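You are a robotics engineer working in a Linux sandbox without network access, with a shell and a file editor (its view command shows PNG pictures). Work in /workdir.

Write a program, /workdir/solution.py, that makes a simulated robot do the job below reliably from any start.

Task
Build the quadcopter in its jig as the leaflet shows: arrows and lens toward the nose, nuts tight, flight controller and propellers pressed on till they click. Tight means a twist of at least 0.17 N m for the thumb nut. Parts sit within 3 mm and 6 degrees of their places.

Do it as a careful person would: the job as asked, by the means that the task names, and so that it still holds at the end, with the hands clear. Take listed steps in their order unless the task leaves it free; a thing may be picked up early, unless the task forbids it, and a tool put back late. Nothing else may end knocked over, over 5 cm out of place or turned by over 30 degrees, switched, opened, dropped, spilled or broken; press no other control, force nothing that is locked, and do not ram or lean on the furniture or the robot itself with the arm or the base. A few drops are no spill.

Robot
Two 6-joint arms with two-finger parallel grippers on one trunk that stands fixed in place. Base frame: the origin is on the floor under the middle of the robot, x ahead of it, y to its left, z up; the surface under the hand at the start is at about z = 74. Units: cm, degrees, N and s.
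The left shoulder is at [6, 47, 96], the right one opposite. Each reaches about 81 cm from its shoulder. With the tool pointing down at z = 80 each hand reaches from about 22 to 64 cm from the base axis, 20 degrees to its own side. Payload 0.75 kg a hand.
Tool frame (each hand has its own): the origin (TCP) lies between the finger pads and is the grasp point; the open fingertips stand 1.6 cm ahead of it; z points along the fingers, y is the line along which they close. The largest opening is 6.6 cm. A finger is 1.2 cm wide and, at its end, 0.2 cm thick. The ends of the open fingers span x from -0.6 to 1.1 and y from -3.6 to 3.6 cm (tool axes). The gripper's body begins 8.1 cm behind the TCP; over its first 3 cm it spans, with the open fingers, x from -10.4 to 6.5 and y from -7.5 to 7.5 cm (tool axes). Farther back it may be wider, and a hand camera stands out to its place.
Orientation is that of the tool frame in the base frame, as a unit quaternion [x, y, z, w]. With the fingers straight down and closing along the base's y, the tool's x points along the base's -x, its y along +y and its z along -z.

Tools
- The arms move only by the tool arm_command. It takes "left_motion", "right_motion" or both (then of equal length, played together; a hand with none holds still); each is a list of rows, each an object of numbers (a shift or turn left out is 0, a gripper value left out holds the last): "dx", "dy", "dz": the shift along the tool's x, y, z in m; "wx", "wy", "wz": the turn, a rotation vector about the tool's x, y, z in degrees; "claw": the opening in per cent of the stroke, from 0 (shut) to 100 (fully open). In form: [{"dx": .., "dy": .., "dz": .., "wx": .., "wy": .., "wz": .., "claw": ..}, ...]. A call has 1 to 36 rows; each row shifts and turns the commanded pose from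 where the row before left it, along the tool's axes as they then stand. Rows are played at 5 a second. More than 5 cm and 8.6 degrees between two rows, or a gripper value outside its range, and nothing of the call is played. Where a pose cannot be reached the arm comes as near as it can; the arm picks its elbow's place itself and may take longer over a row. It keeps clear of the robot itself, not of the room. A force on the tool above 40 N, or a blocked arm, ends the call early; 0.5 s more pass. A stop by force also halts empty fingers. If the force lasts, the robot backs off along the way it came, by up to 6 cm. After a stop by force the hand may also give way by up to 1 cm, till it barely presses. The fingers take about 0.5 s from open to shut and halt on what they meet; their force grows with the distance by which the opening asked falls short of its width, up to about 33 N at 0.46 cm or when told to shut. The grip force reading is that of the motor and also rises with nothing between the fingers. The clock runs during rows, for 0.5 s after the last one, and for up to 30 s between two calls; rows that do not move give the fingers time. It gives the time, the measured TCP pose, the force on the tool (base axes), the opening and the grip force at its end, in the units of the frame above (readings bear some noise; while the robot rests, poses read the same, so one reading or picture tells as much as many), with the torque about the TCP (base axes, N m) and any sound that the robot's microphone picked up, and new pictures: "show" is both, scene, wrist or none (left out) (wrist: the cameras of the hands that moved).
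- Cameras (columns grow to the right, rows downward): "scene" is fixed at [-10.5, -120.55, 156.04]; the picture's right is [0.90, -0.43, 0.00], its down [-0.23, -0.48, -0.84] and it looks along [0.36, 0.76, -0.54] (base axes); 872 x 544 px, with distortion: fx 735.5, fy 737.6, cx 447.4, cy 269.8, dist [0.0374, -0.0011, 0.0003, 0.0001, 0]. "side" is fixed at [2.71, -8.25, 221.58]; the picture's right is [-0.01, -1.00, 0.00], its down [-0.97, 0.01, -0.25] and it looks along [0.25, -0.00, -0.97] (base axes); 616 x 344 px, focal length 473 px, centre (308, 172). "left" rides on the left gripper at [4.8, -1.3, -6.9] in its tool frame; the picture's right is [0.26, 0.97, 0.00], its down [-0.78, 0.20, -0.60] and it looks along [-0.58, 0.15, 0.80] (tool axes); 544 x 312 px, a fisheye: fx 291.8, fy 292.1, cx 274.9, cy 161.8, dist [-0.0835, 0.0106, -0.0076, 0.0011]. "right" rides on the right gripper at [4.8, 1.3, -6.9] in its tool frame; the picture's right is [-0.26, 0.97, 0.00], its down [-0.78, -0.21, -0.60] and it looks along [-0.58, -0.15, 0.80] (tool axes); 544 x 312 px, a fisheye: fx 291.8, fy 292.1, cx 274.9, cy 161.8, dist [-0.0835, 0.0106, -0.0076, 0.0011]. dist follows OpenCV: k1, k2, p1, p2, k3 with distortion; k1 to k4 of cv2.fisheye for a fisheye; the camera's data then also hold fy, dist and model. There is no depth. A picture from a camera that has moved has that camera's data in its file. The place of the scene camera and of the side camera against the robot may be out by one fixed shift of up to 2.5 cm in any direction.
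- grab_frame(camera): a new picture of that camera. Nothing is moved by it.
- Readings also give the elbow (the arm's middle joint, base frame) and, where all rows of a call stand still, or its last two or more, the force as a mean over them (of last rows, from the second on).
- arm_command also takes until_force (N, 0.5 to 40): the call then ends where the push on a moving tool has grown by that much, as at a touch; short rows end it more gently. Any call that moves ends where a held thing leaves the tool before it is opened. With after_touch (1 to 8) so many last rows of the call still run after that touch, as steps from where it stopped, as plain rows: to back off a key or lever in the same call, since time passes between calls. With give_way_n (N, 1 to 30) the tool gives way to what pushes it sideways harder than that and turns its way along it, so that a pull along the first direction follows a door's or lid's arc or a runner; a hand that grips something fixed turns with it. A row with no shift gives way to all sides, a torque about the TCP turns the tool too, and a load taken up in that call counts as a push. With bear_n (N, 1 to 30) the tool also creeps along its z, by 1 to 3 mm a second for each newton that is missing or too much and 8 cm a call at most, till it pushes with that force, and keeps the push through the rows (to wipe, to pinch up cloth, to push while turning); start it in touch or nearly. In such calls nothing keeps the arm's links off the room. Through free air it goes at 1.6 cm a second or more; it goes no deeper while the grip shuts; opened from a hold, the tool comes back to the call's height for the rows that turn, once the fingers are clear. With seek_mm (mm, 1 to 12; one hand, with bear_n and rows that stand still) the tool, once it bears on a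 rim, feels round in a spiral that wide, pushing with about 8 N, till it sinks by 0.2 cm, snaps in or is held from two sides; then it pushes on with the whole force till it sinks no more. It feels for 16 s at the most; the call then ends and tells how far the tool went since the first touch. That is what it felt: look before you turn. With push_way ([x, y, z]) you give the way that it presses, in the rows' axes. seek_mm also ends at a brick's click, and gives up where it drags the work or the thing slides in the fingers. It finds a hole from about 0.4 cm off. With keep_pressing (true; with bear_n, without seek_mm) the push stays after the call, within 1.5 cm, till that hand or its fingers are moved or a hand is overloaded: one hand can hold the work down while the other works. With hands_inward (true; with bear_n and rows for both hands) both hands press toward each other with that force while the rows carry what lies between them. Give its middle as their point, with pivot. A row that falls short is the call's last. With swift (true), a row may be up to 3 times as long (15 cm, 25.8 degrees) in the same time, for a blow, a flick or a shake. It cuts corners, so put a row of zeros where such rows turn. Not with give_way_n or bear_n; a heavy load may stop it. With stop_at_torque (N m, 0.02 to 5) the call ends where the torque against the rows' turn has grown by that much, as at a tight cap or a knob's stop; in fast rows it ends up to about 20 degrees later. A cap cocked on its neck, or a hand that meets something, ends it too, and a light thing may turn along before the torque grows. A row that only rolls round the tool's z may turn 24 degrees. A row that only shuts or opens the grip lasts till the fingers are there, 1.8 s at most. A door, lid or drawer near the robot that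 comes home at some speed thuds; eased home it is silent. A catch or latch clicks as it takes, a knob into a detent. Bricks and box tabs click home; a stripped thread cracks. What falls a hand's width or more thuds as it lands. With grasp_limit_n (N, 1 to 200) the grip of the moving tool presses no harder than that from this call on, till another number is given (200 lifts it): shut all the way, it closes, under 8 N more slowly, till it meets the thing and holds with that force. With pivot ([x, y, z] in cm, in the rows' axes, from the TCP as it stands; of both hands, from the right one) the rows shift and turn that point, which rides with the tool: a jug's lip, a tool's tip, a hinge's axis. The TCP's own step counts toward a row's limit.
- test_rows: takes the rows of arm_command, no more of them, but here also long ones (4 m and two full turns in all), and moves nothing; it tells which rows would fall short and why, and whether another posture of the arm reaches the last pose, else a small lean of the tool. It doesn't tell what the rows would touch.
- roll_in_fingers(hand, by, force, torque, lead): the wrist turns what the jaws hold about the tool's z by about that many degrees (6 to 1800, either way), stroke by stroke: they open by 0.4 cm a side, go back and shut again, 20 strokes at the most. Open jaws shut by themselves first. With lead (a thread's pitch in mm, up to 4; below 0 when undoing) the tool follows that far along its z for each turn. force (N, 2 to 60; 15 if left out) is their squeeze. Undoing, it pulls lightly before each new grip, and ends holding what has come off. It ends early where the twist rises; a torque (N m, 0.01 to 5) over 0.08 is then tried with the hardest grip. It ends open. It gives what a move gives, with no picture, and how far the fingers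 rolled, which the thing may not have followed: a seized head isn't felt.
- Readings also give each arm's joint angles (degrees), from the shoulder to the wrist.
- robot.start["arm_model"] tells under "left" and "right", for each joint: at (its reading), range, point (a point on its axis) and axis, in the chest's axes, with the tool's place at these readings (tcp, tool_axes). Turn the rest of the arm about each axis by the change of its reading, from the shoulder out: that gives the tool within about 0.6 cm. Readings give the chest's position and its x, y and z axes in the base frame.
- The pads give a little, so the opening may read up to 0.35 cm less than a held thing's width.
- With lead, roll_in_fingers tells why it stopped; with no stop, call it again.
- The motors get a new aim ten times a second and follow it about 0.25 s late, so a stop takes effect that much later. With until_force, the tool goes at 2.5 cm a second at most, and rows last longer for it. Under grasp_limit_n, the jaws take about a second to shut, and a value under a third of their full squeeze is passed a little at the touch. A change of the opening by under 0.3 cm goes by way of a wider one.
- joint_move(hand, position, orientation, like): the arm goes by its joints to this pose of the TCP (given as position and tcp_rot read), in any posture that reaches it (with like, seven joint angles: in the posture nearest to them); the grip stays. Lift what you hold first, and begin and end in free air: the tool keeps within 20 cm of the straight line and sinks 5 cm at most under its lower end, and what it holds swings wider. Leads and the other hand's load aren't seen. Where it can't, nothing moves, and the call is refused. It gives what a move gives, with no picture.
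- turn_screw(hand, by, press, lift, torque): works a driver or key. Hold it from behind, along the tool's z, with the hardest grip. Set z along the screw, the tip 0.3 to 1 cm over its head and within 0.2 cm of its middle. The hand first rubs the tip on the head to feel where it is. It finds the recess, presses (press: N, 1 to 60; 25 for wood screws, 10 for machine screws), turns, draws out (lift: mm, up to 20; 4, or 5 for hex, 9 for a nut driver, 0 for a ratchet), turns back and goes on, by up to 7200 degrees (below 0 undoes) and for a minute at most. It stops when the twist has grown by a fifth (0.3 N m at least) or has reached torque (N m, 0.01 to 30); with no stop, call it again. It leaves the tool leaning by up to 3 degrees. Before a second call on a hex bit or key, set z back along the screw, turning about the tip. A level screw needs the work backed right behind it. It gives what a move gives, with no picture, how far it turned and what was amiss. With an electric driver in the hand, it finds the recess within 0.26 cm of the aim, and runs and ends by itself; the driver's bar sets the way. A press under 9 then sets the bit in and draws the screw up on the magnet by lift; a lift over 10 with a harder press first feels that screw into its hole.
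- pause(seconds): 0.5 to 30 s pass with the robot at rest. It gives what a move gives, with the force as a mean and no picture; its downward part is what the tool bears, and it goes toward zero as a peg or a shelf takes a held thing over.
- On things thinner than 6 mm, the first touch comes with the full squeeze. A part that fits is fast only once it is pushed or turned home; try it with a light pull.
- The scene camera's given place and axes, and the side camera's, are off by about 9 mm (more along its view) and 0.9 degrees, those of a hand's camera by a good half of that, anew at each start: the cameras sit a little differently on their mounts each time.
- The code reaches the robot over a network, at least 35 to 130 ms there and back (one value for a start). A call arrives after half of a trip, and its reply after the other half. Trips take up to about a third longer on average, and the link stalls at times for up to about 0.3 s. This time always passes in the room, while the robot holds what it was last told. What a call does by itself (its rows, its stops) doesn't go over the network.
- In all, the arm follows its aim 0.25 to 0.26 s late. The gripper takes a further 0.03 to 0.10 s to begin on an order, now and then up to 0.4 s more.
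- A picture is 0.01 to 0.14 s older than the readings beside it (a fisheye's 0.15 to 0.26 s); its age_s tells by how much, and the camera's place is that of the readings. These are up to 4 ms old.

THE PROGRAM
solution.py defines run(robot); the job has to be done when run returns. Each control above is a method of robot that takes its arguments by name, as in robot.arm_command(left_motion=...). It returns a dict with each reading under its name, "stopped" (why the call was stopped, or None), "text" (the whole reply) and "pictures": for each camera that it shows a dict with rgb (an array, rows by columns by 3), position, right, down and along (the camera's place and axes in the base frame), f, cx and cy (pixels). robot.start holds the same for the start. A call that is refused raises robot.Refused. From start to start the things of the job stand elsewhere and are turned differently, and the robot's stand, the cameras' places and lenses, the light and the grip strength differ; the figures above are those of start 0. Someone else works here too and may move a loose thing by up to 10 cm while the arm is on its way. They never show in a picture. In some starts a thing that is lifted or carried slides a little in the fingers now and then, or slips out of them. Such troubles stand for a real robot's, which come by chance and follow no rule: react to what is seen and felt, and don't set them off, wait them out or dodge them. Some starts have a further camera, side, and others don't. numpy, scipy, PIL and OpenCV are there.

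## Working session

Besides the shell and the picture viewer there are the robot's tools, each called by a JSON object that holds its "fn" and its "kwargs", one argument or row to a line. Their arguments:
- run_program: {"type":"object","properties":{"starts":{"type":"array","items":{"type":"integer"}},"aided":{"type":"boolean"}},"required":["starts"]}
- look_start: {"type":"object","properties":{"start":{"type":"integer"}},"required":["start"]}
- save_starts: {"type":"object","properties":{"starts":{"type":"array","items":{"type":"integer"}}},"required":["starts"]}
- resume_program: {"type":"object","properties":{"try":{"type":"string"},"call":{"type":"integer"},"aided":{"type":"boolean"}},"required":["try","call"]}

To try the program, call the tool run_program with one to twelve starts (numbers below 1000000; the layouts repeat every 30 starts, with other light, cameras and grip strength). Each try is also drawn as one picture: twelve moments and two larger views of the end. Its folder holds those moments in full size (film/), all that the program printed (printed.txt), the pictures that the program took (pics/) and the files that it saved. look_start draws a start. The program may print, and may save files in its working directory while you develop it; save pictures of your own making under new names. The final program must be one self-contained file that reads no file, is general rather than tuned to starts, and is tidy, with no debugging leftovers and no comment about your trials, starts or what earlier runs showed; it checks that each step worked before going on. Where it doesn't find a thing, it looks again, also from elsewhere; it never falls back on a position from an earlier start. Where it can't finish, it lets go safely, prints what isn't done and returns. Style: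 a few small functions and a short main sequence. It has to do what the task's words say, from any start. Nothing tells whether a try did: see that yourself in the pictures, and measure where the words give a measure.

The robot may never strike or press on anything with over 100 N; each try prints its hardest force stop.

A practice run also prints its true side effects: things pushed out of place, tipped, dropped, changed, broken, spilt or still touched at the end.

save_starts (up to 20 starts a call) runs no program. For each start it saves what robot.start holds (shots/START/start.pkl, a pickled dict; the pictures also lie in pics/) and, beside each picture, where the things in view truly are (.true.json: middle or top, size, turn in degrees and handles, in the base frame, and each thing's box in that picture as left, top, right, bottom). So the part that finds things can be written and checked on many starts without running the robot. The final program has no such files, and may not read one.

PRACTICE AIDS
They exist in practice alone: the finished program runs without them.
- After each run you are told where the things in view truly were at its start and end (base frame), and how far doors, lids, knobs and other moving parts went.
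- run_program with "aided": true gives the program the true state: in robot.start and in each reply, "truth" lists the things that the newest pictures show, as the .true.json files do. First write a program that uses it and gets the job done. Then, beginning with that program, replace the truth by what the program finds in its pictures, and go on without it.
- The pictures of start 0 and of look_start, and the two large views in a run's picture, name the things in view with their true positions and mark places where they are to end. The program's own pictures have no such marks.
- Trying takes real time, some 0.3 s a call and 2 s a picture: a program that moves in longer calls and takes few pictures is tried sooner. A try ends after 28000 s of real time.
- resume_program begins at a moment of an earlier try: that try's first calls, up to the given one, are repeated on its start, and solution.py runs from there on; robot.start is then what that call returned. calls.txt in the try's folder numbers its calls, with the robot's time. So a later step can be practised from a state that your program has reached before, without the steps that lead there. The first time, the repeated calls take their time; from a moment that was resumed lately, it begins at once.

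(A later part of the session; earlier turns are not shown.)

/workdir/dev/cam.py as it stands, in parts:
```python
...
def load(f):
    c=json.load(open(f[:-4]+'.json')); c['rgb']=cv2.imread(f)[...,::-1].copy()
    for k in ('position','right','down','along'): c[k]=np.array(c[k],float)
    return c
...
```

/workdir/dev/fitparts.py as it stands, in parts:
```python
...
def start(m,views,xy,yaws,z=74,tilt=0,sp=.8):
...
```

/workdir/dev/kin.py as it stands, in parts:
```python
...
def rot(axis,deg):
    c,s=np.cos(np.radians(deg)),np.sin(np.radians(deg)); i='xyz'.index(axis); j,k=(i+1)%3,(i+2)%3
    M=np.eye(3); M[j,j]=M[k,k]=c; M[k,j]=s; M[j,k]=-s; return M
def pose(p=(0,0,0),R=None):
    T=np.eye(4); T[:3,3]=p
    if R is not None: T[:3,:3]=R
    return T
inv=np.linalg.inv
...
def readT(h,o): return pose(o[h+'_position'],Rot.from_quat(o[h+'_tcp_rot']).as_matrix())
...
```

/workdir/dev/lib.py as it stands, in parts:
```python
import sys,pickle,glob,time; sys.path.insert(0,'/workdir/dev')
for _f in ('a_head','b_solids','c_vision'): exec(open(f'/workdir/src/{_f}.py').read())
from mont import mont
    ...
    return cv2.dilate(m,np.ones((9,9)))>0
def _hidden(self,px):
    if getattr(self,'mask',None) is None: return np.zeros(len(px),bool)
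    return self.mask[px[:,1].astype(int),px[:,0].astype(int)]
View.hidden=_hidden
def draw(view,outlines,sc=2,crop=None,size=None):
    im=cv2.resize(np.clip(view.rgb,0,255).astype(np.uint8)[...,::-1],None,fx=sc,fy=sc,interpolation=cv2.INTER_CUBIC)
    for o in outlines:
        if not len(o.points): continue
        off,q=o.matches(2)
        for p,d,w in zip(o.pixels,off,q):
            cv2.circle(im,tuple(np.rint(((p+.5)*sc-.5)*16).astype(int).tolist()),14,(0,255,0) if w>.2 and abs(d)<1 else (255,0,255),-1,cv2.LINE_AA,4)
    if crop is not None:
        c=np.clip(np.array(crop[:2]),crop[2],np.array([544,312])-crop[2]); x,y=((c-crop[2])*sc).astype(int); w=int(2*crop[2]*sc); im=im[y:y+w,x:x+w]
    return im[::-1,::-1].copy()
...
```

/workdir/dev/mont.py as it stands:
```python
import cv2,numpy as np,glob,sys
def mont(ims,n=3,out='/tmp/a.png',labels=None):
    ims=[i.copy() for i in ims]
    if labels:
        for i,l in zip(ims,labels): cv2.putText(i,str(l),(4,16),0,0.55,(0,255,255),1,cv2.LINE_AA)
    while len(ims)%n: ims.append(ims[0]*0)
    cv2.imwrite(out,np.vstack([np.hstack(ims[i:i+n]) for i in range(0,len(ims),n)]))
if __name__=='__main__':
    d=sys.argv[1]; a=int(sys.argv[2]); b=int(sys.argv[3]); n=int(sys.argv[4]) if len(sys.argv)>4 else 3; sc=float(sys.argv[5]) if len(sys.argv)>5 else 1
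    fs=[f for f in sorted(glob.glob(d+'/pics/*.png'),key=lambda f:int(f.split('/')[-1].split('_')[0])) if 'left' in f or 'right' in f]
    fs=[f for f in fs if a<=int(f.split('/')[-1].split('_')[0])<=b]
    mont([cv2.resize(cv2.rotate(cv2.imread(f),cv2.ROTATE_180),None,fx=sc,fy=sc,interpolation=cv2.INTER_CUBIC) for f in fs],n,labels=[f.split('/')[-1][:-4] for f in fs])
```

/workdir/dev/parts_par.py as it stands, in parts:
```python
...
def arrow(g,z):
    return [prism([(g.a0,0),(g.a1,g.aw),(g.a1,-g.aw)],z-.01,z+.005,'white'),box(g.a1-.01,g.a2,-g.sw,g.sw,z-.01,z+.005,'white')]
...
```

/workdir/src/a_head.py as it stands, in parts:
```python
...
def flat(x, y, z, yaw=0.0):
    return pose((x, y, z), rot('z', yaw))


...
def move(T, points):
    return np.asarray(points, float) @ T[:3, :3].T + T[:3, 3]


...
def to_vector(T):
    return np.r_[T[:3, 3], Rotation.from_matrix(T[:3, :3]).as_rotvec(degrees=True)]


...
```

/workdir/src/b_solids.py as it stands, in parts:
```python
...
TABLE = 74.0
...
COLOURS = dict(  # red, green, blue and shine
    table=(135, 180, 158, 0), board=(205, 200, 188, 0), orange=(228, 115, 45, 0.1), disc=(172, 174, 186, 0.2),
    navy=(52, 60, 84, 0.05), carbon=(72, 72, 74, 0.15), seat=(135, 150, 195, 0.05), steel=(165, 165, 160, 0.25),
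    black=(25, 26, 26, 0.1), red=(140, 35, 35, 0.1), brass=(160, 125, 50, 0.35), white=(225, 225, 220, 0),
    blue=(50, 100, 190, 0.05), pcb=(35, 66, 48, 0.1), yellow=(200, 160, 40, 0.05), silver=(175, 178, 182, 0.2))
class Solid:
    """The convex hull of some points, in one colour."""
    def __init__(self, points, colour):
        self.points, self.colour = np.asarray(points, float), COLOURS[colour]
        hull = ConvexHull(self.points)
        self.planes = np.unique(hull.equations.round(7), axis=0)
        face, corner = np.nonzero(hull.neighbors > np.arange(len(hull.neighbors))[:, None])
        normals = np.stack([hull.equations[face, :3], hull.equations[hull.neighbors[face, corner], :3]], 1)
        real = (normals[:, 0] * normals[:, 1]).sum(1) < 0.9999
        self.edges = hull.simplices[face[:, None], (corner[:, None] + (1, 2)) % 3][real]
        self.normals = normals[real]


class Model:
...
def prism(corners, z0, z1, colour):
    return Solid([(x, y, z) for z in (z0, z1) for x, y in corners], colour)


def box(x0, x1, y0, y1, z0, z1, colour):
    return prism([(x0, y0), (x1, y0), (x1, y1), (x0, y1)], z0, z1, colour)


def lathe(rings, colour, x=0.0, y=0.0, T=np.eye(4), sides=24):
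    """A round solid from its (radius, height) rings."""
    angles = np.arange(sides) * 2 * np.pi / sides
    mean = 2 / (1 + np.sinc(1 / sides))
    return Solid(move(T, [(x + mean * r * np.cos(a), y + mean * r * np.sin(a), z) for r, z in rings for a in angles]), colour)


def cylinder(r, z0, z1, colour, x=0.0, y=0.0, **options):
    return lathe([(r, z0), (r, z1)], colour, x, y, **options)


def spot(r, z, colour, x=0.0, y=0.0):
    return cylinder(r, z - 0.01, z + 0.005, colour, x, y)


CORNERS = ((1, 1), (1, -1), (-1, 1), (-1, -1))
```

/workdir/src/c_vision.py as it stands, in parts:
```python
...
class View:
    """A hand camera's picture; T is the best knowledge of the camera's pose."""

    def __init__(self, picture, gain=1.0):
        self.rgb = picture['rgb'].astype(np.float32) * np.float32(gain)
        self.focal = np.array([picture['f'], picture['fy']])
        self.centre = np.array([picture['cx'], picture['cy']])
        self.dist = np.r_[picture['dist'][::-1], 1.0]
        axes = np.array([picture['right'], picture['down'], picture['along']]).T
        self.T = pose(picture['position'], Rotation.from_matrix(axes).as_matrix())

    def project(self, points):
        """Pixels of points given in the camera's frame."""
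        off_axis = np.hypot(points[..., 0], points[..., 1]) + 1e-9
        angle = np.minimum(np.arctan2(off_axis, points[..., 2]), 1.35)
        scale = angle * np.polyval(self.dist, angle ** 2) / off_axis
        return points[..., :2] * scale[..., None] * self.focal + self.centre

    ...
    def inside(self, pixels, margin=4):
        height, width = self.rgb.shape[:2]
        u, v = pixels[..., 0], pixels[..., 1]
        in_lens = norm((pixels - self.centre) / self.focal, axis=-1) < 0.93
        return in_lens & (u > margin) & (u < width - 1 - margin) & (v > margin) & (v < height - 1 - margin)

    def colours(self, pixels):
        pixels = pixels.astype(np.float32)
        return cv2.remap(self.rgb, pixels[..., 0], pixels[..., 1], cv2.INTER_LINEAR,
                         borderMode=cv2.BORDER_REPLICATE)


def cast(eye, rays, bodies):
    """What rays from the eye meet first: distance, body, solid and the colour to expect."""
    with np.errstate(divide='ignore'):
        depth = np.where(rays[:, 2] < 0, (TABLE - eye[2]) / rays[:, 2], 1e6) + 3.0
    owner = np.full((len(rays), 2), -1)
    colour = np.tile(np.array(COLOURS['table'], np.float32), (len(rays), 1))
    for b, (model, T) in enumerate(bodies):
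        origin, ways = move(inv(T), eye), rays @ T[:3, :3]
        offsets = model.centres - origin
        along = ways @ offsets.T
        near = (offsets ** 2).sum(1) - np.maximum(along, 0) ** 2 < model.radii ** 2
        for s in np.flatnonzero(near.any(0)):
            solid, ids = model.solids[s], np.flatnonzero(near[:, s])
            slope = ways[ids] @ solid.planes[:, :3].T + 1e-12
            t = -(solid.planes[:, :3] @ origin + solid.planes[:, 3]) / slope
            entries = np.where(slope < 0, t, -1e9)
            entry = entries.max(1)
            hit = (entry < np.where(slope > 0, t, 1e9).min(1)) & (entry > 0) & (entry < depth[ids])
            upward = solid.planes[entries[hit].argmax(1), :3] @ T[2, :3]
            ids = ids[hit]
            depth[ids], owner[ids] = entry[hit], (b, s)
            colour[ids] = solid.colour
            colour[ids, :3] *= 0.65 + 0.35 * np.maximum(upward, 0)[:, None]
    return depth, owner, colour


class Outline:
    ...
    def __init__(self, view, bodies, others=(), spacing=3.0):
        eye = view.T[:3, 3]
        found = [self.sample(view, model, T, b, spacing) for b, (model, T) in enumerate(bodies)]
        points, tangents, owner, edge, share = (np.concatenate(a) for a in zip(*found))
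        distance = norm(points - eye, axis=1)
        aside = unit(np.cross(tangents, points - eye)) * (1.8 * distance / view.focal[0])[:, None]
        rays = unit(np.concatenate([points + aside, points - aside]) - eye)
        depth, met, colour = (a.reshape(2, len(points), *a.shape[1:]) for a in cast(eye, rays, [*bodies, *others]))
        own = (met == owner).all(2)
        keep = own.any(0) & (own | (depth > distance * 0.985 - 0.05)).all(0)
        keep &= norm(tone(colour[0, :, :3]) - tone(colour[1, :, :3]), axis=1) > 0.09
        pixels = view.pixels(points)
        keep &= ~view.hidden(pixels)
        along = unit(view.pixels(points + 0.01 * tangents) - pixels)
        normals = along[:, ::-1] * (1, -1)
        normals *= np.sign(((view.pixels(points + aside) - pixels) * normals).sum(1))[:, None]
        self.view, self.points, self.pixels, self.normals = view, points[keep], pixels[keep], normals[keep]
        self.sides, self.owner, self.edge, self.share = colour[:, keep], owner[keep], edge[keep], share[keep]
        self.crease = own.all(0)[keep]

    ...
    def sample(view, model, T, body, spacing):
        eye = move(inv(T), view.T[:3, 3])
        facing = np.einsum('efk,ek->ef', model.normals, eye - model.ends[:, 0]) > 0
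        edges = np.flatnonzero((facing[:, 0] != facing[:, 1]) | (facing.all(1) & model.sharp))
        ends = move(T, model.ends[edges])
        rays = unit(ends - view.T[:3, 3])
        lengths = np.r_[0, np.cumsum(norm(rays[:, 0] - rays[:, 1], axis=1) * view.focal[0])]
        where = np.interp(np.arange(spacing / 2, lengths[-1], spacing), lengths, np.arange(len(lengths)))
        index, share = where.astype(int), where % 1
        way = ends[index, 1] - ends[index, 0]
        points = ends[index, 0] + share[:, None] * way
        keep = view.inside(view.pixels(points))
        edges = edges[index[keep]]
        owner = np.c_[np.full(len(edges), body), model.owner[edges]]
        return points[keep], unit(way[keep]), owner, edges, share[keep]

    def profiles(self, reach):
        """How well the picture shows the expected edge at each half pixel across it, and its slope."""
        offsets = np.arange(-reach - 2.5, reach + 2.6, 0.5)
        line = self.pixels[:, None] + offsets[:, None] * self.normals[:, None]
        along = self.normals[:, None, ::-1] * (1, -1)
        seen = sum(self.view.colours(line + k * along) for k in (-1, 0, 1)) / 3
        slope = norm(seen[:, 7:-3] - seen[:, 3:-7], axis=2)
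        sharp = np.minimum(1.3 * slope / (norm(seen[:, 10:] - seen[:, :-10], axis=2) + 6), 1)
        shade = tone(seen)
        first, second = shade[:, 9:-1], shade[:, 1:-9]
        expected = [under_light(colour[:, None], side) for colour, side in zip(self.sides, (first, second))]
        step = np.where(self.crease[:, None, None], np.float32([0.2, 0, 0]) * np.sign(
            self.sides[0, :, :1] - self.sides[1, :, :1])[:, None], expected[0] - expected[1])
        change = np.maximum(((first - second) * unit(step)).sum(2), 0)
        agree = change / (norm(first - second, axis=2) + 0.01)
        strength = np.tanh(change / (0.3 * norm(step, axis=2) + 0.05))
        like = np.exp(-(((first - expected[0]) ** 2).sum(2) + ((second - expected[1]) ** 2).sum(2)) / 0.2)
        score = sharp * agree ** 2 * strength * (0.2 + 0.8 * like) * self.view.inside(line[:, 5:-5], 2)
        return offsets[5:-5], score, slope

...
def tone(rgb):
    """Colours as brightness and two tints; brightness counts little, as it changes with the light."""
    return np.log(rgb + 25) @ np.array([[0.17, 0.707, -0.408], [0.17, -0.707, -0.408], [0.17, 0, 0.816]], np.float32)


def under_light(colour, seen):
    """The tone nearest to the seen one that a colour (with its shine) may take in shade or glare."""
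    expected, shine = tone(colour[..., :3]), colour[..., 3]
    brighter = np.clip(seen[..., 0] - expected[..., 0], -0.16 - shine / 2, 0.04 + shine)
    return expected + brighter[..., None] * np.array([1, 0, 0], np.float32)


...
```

```bash
cd /workdir; python3 - <<'EOF'
s=open('src/b_solids.py').read()
s=s[:s.index("CORNERS = ")]+'''def arrow(z, tip, neck, tail, head, shaft):
    return [prism([(tip, 0), (neck, head), (neck, -head)], z - 0.01, z + 0.005, 'white'),
            box(neck - 0.01, tail, -shaft, shaft, z - 0.01, z + 0.005, 'white')]


# The jig's x points away from its nose. A part's origin is the middle of its underside
# (of a motor arm: its hole for the post), and its x is the jig's once it is mounted.
CORNERS = ((1, 1), (1, -1), (-1, 1), (-1, -1))
BOARD, DECK, POST, POST_TOP, MOTOR = 0.4, 1.65, 2.6, 6.0, 9.05


def jig_model():
    solids = [box(-11.75, 11.75, -11.75, 11.75, 0, BOARD, 'board'), box(-7.47, 4.66, -4.05, 4.05, BOARD, 1.2, 'navy'),
              box(-6.8, 4.0, -3.4, 3.4, 1.1, DECK, 'carbon')]
    solids += [box(*wall, DECK, 2.7, 'seat') for wall in (
        (-6.56, -6.34, -1.56, 1.56), (-4.09, -3.87, -1.56, 1.56), (-6.56, -3.87, -1.56, -1.34), (-6.56, -3.87, 1.34, 1.56))]
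    for a, b in CORNERS:
        solids += [spot(1.9, BOARD, 'disc' if a == b else 'orange', 9 * a, 9 * b),
                   cylinder(0.24, DECK, POST_TOP, 'steel', POST * a, POST * b, sides=10)]
    return Model(*solids)


def arm_model(colour):
    return Model(box(-2.52, MOTOR, -0.7, 0.7, 0, 0.42, 'carbon'), box(2.76, 5.25, -0.55, 0.55, 0.42, 0.8, colour),
                 cylinder(1.52, 0, 0.42, 'carbon', MOTOR), cylinder(1.0, -1.25, 0, 'black', MOTOR),
                 cylinder(1.37, 0.42, 1.02, 'black', MOTOR), cylinder(1.37, 1.02, 2.27, colour, MOTOR),
                 cylinder(0.24, 2.27, 3.4, 'steel', MOTOR, sides=10),
                 spot(0.27, 0.42, 'black'), spot(0.23, 0.42, 'black', -1.85))


def propeller_model(colour, handed):
    stations = ((0.6, 0.39, 0.97, -0.4, 0.51), (1.4, 0.65, 1.0, -0.5, 0.44), (2.4, 0.94, 1.01, -0.65, 0.45),
                (3.4, 0.96, 0.96, -0.66, 0.49), (4.4, 0.8, 0.88, -0.6, 0.56), (5.4, 0.5, 0.81, -0.53, 0.63),
                (6.3, -0.05, 0.72, -0.25, 0.7))
    blades = [Solid([(way * x, way * handed * y, z + dz) for x, *edges in pair for y, z in (edges[:2], edges[2:])
                     for dz in (-0.03, 0.03)], colour) for way in (1, -1) for pair in itertools.pairwise(stations)]
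    return Model(lathe([(0.79, 0), (0.79, 1.33), (0.67, 1.6), (0.4, 1.78), (0.1, 1.85)], colour), *blades)


def leaflet_model():
    face = [(x + back, y, z) for x, z in ((0, 0), (11.0, 28.0)) for y in (-21, 21) for back in (0, 0.3)]
    return Model(Solid(face, 'white'))


@lru_cache(maxsize=64)
def fingers_model(opening):
    """Both fingers in the tool's frame."""
    wedge = [(0.88, 0, 1.63), (-0.08, 0, 1.67), (0.88, 0.1, 1.6), (-0.08, 0.1, 1.63), (2.11, 0.5, -3.93),
             (1.8, 2.42, -3.38), (-2.6, 0, -6.5), (-2.6, 0.4, -6.5), (2.1, 0.7, -7.5)]
    knuckle = [(1.55 + 1.05 * np.cos(a), y, -5.3 + 1.5 * np.sin(a)) for a in np.arange(10) * np.pi / 5 for y in (0.65, 2.5)]
    knuckle += [(x, y, -8.5) for x in (-2, 1.2) for y in (0.5, 3.2)]
    return Model(*(Solid([(x, side * (y + opening / 2), z) for x, y, z in points], 'black')
                   for side in (1, -1) for points in (wedge, knuckle)))


MODELS = {
    'jig': jig_model(),
    'leaflet': leaflet_model(),
    'rack': Model(box(-1.8, 1.8, -10.5, 10.5, 0, 0.5, 'board')),
    'rail': Model(box(-11.5, 11.5, -1.2, 1.2, 0, 0.3, 'board'), box(-10, 10, -0.5, 0.5, 0.3, 1.25, 'board')),
    'orange arm': arm_model('orange'),
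    'silver arm': arm_model('silver'),
    'power board': Model(box(-3.4, 3.4, -3.4, 3.4, 0, 0.2, 'carbon'), box(-1.85, 1.85, -1.85, 1.85, 0.2, 1.1, 'pcb'),
                         *arrow(1.1, -1.46, -0.7, 0.01, 0.63, 0.22), box(0.72, 1.07, -0.78, 0.78, 1.1, 1.54, 'board'),
                         box(3.3, 5.2, -0.75, 0.75, 0.25, 1.0, 'yellow')),
    'flight controller': Model(box(-1.8, 1.8, -1.8, 1.8, 0, 1.2, 'blue'), *arrow(1.2, -1.17, 0, 1.1, 0.97, 0.35)),
    'camera': Model(box(-1, 1, -1.2, 1.2, 0, 2.8, 'red'), cylinder(0.75, 1, 2, 'black', T=pose((0, 0, 1.9), rot('y', -90)))),
    'spacer': Model(cylinder(0.64, 0, 2.6, 'red'), spot(0.27, 2.6, 'black')),
    'top plate': Model(box(-3.4, 3.4, -3.4, 3.4, 0, 0.2, 'carbon'), lathe([(1.24, 0.2), (1.24, 1.15), (1.06, 1.33)], 'white')),
    'nut': Model(cylinder(1.08, 0, 1.25, 'brass'), spot(0.27, 1.25, 'black')),
    'orange propeller': propeller_model('orange', 1),
    'white propeller': propeller_model('white', -1),
}

'''
open('src/b_solids.py','w').write(s)
s=open('src/c_vision.py').read()
s=s.replace('''    def __init__(self, picture, gain=1.0):
        self.rgb = picture['rgb'].astype(np.float32) * np.float32(gain)
''','''    def __init__(self, picture, gain=1.0):
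        self.gain = white_balance(picture['rgb'], gain)
        self.rgb = picture['rgb'] * np.float32(self.gain)
        self.mask = np.zeros(self.rgb.shape[:2], np.uint8)
''')
s=s.replace('''    def colours(self, pixels):''','''    def hide(self, model, T, margin=2):
        """Masks what a model, given in the camera's frame, covers."""
        share = np.linspace(0, 1, 7)[:, None, None]
        for solid in model.solids:
            ends = move(T, solid.points[solid.edges])
            for line in self.project(ends[:, 0] * share + ends[:, 1] * (1 - share)).swapaxes(0, 1):
                cv2.polylines(self.mask, [np.rint(line).astype(np.int32)], False, 1, 2 * margin + 1)
            for corners in move(T, solid.points[solid.faces]):
                ring = np.concatenate([np.linspace(a, b, 6) for a, b in zip(corners, np.roll(corners, 1, 0))])
                cv2.fillPoly(self.mask, [np.rint(self.project(ring)).astype(np.int32)], 1)

    def sees(self, pixels):
        u, v = (np.clip(np.rint(pixels[..., k]), 0, self.mask.shape[1 - k] - 1).astype(int) for k in (0, 1))
        return self.inside(pixels) & (self.mask[v, u] == 0)

    def colours(self, pixels):''')
s=s.replace('''def cast(eye''','''def white_balance(rgb, default):
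    """The gains that give the green table its standard colour."""
    pixels = rgb[::3, ::3].reshape(-1, 3).astype(float)
    red, green, blue = (pixels * default).T
    table = pixels[(green > 1.12 * red) & (green > 0.98 * blue) & (green > 70) & (pixels.max(1) < 250)]
    if len(table) < 500:
        return default
    low, high = np.percentile(table[:, 1], (40, 90))
    return COLOURS['table'][:3] / np.median(table[(table[:, 1] >= low) & (table[:, 1] <= high)], axis=0)


def cast(eye''')
s=s.replace("        keep &= ~view.hidden(pixels)\n","").replace("keep = view.inside(view.pixels(points))","keep = view.sees(view.pixels(points))")
s=s.replace("self.view.inside(line[:, 5:-5], 2)","self.view.sees(line[:, 5:-5])")
open('src/c_vision.py','w').write(s)
s=open('src/b_solids.py').read()
s=s.replace("        self.normals = normals[real]\n","        self.normals, self.faces = normals[real], hull.simplices\n").replace("self.points, self.colour = np.asarray(points, float), COLOURS[colour]","self.points, self.paint, self.colour = np.asarray(points, float), colour, COLOURS[colour]")
open('src/b_solids.py','w').write(s)
EOF
cat > src/d_map.py <<'EOF'

# ---------------------------------------------------------------- finding things on the table

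CLASSES = dict(table=('table',), dark=('carbon', 'black', 'navy'), pale=('board', 'white', 'silver', 'disc', 'steel'),
               red=('red',), orange=('orange',), brass=('brass', 'yellow'), blue=('blue', 'seat'), pcb=('pcb',))
CLASS_OF = {paint: i for i, paints in enumerate(CLASSES.values()) for paint in paints}
CELL, CORNER, CELLS = 0.2, np.array([14.0, -76.0]), (390, 750)
LAYERS = np.array([0.3, 1.1, 2.0, 3.0])


def cells_of(points):
    index = np.rint((points[..., :2] - CORNER) / CELL).astype(int)
    return np.clip(index[..., 0], 0, CELLS[0] - 1), np.clip(index[..., 1], 0, CELLS[1] - 1)


def cell_centres():
    return np.moveaxis(np.indices(CELLS), 0, -1) * CELL + CORNER


@lru_cache
def class_table():
    """The colour class of each colour, in 64 steps a channel."""
    seen = tone(np.moveaxis(np.indices((64, 64, 64)), 0, -1).astype(np.float32) * 4 + 2)
    misfit = []
    for paint in CLASS_OF:
        expected = under_light(np.float32(COLOURS[paint]), seen)
        tint = expected[..., 1:]
        faded = np.clip((seen[..., 1:] * tint).sum(-1) / ((tint ** 2).sum(-1) + 1e-6), 0.65, 1.3)
        misfit.append((seen[..., 0] - expected[..., 0]) ** 2 + ((seen[..., 1:] - tint * faded[..., None]) ** 2).sum(-1))
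    return np.array(list(CLASS_OF.values()), np.uint8)[np.argmin(misfit, axis=0)]


def from_above(model, T, grid):
    """Height and solid of a model's top over the points of a grid; the solid is -1 beside it."""
    height, which = np.full(len(grid), -np.inf), np.full(len(grid), -1)
    for s, solid in enumerate(model.solids):
        corners = move(T, solid.points)[:, :2]
        ids = np.flatnonzero(((grid >= corners.min(0)) & (grid <= corners.max(0))).all(1))
        planes = solid.planes @ inv(T)
        rise = np.where(abs(planes[:, 2]) < 1e-6, 1e-6, planes[:, 2])
        z = -(grid[ids] @ planes[:, :2].T + planes[:, 3]) / rise
        top = np.where(rise > 0, z, np.inf).min(1)
        hit = (top >= np.where(rise < 0, z, -np.inf).max(1)) & (top > height[ids])
        height[ids[hit]], which[ids[hit]] = top[hit], s
    return height, which


def pattern(model, rest):
    """What a resting model looks like from above: for each colour class its points and layers."""
    corners = move(rest, model.ends.reshape(-1, 3))[:, :2]
    step = max(0.2, np.sqrt(np.ptp(corners, axis=0).prod()) / 22)
    axes = [np.arange(low - 2 - 2 * step, high + 2 + 2 * step, step) for low, high in zip(corners.min(0), corners.max(0))]
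    grid = np.stack(np.meshgrid(*axes, indexing='ij'), -1)
    height, which = (a.reshape(grid.shape[:2]) for a in from_above(model, rest, grid.reshape(-1, 2)))
    classes = np.array([CLASS_OF[solid.paint] for solid in model.solids] + [-1])[which]
    layer = abs(np.maximum(height, 0)[..., None] - LAYERS).argmin(-1)
    away = cv2.distanceTransform((which < 0).astype(np.uint8), cv2.DIST_L2, 3) * step
    areas = {int(c): (classes == c) & (height < 3.5) for c in np.unique(classes) if c >= 0}
    areas = {c: area for c, area in areas.items() if area.sum() * step ** 2 > 0.7}
    areas[None] = (away > 0.6) & (away < 0.9 + step)
    return {c: (grid[area][::area.sum() // 70 + 1], layer[area][::area.sum() // 70 + 1]) for c, area in areas.items()}


class Mosaic:
    """The share of pictures that show each colour class at each cell and at a few heights."""

    def __init__(self, views):
        self.shares = np.zeros((len(LAYERS), *CELLS, len(CLASSES)), np.float32)
        self.weight = np.zeros((len(LAYERS), *CELLS), np.float32)
        ground = cell_centres().astype(np.float32)
        for view in views:
            classes = class_table()[tuple(np.moveaxis(np.minimum(view.rgb, 255).astype(int) // 4, -1, 0))]
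            for k, z in enumerate(LAYERS):
                points = np.dstack([ground, np.full(CELLS, TABLE + z, np.float32)])
                distance, pixels = norm(points - view.T[:3, 3], axis=2), view.pixels(points)
                steep = (view.T[2, 3] - TABLE - z) / distance
                i, j = np.nonzero(view.sees(pixels) & (steep > 0.4))
                u, v = np.rint(pixels[i, j]).astype(int).T
                weight = steep[i, j] ** 4 * (30 / np.maximum(distance[i, j], 20)) ** 2
                self.shares[k, i, j, classes[v, u]] += weight
                self.weight[k, i, j] += weight
        self.shares /= self.weight[..., None] + 1e-6

    def search(self, model, rest, yaws, allowed, count, ground=None, step=1):
        """The best places for a model, as (score, pose)."""
        areas = pattern(model, rest)
        bare = self.shares[0, ..., 0] if ground is None else np.maximum(self.shares[0, ..., 0], ground)
        key = min((c for c in areas if c is not None), key=lambda c: (self.shares[1, ..., c] * allowed).sum())
        anchor = areas[key][0][norm(areas[key][0] - areas[key][0].mean(0), axis=1).argmin()]
        near = self.shares[..., key].max(0) * allowed > 0.35
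        near[np.arange(CELLS[0]) % step > 0] = near[:, np.arange(CELLS[1]) % step > 0] = False
        places, found = cell_centres()[near], []
        for yaw in yaws:
            turn, logs = rot('z', yaw)[:2, :2], []
            for c, (points, layer) in areas.items():
                i, j = cells_of(places[:, None] + (points - anchor) @ turn.T)
                logs.append(np.log((bare[i, j] if c is None else self.shares[layer, i, j, c]).mean(1) + 0.02))
            score = np.exp(np.mean(logs, axis=0))
            found += [(score[n], places[n], flat(*places[n] - turn @ anchor, TABLE, yaw) @ rest)
                      for n in np.flatnonzero(score > 0.3)]
        found.sort(key=lambda item: -item[0])
        best = []
        while found and len(best) < count:
            score, place, T = found[0]
            best.append((float(score), T))
            found = [item for item in found if norm(item[1] - place) > 1.8]
        return best

EOF
cat > dev/build.py <<'EOF'
import sys,glob
def source(extra=()):
    return ''.join(open(f).read() for f in sorted(glob.glob('/workdir/src/*.py')))+''.join('\n'+open(f).read() for f in extra)
if __name__=='__main__': open('/workdir/solution.py','w').write(source(sys.argv[1:]).rstrip()+'\n')
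EOF
python3 - <<'EOF'
s=open('/workdir/dev/lib.py').read()
s=s.replace("for _f in ('a_head','b_solids','c_vision'): exec(open(f'/workdir/src/{_f}.py').read())","for _f in sorted(glob.glob('/workdir/src/*.py')): exec(compile(open(_f).read(),_f,'exec'))")
a=s.index("def _hidden"); b=s.index("def draw"); s=s[:a]+s[b:]
s+='''
PAL=np.array([(135,180,158),(40,40,40),(235,235,235),(200,0,0),(255,130,0),(220,200,0),(0,60,255),(0,90,30)])
def mosaic_image(m,k=1): return (m.shares[k]@PAL).astype(np.uint8)[::-1,::-1,::-1].copy()
'''
open('/workdir/dev/lib.py','w').write(s)
EOF
cat > /tmp/t.py <<'EOF'
from lib import *
import kin
ims=[]
for s in range(30):
    st=pickle.load(open(f'/workdir/shots/{s}/start.pkl','rb')); vs=[]
    for h in ('left','right'):
        v=View(st['pictures'][h]); v.hide(fingers_model(6.6),inv(v.T)@kin.readT(h,st),12); vs.append(v)
    if s in (4,5,8,22):
        for v in vs[:1]:
            im=np.clip(v.rgb,0,255).astype(np.uint8); c=PAL[class_table()[tuple(np.moveaxis(im//4,-1,0))]].astype(np.uint8); im[v.mask>0,0]+=60; ims+=[im[::-1,::-1,::-1],c[::-1,::-1,::-1]]
    if s<8:
        t=time.time(); m=Mosaic(vs[:1]); t1=time.time(); r=m.search(MODELS['jig'],np.eye(4),range(-12,13,4),np.ones(CELLS),2,step=3); print(s,np.round(vs[0].gain,2),round(t1-t,2),round(time.time()-t1,2),[(round(a,2),to_vector(T)[[0,1,5]].round(1)) for a,T in r])
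mont(ims,4)
EOF
PYTHONPATH=dev python3 /tmp/t.py
```

```text
Traceback (most recent call last):
  File "/tmp/t.py", line 1, in <module>
    from lib import *
  File "/workdir/dev/lib.py", line 2, in <module>
    for _f in sorted(glob.glob('/workdir/src/*.py')): exec(compile(open(_f).read(),_f,'exec'))
                                                      ~~~~^^^^^^^^^^^^^^^^^^^^^^^^^^^^^^^^^^^^
  File "/workdir/src/a_head.py", line 10, in <module>
    import cv2
ModuleNotFoundError: No module named 'cv2'
```

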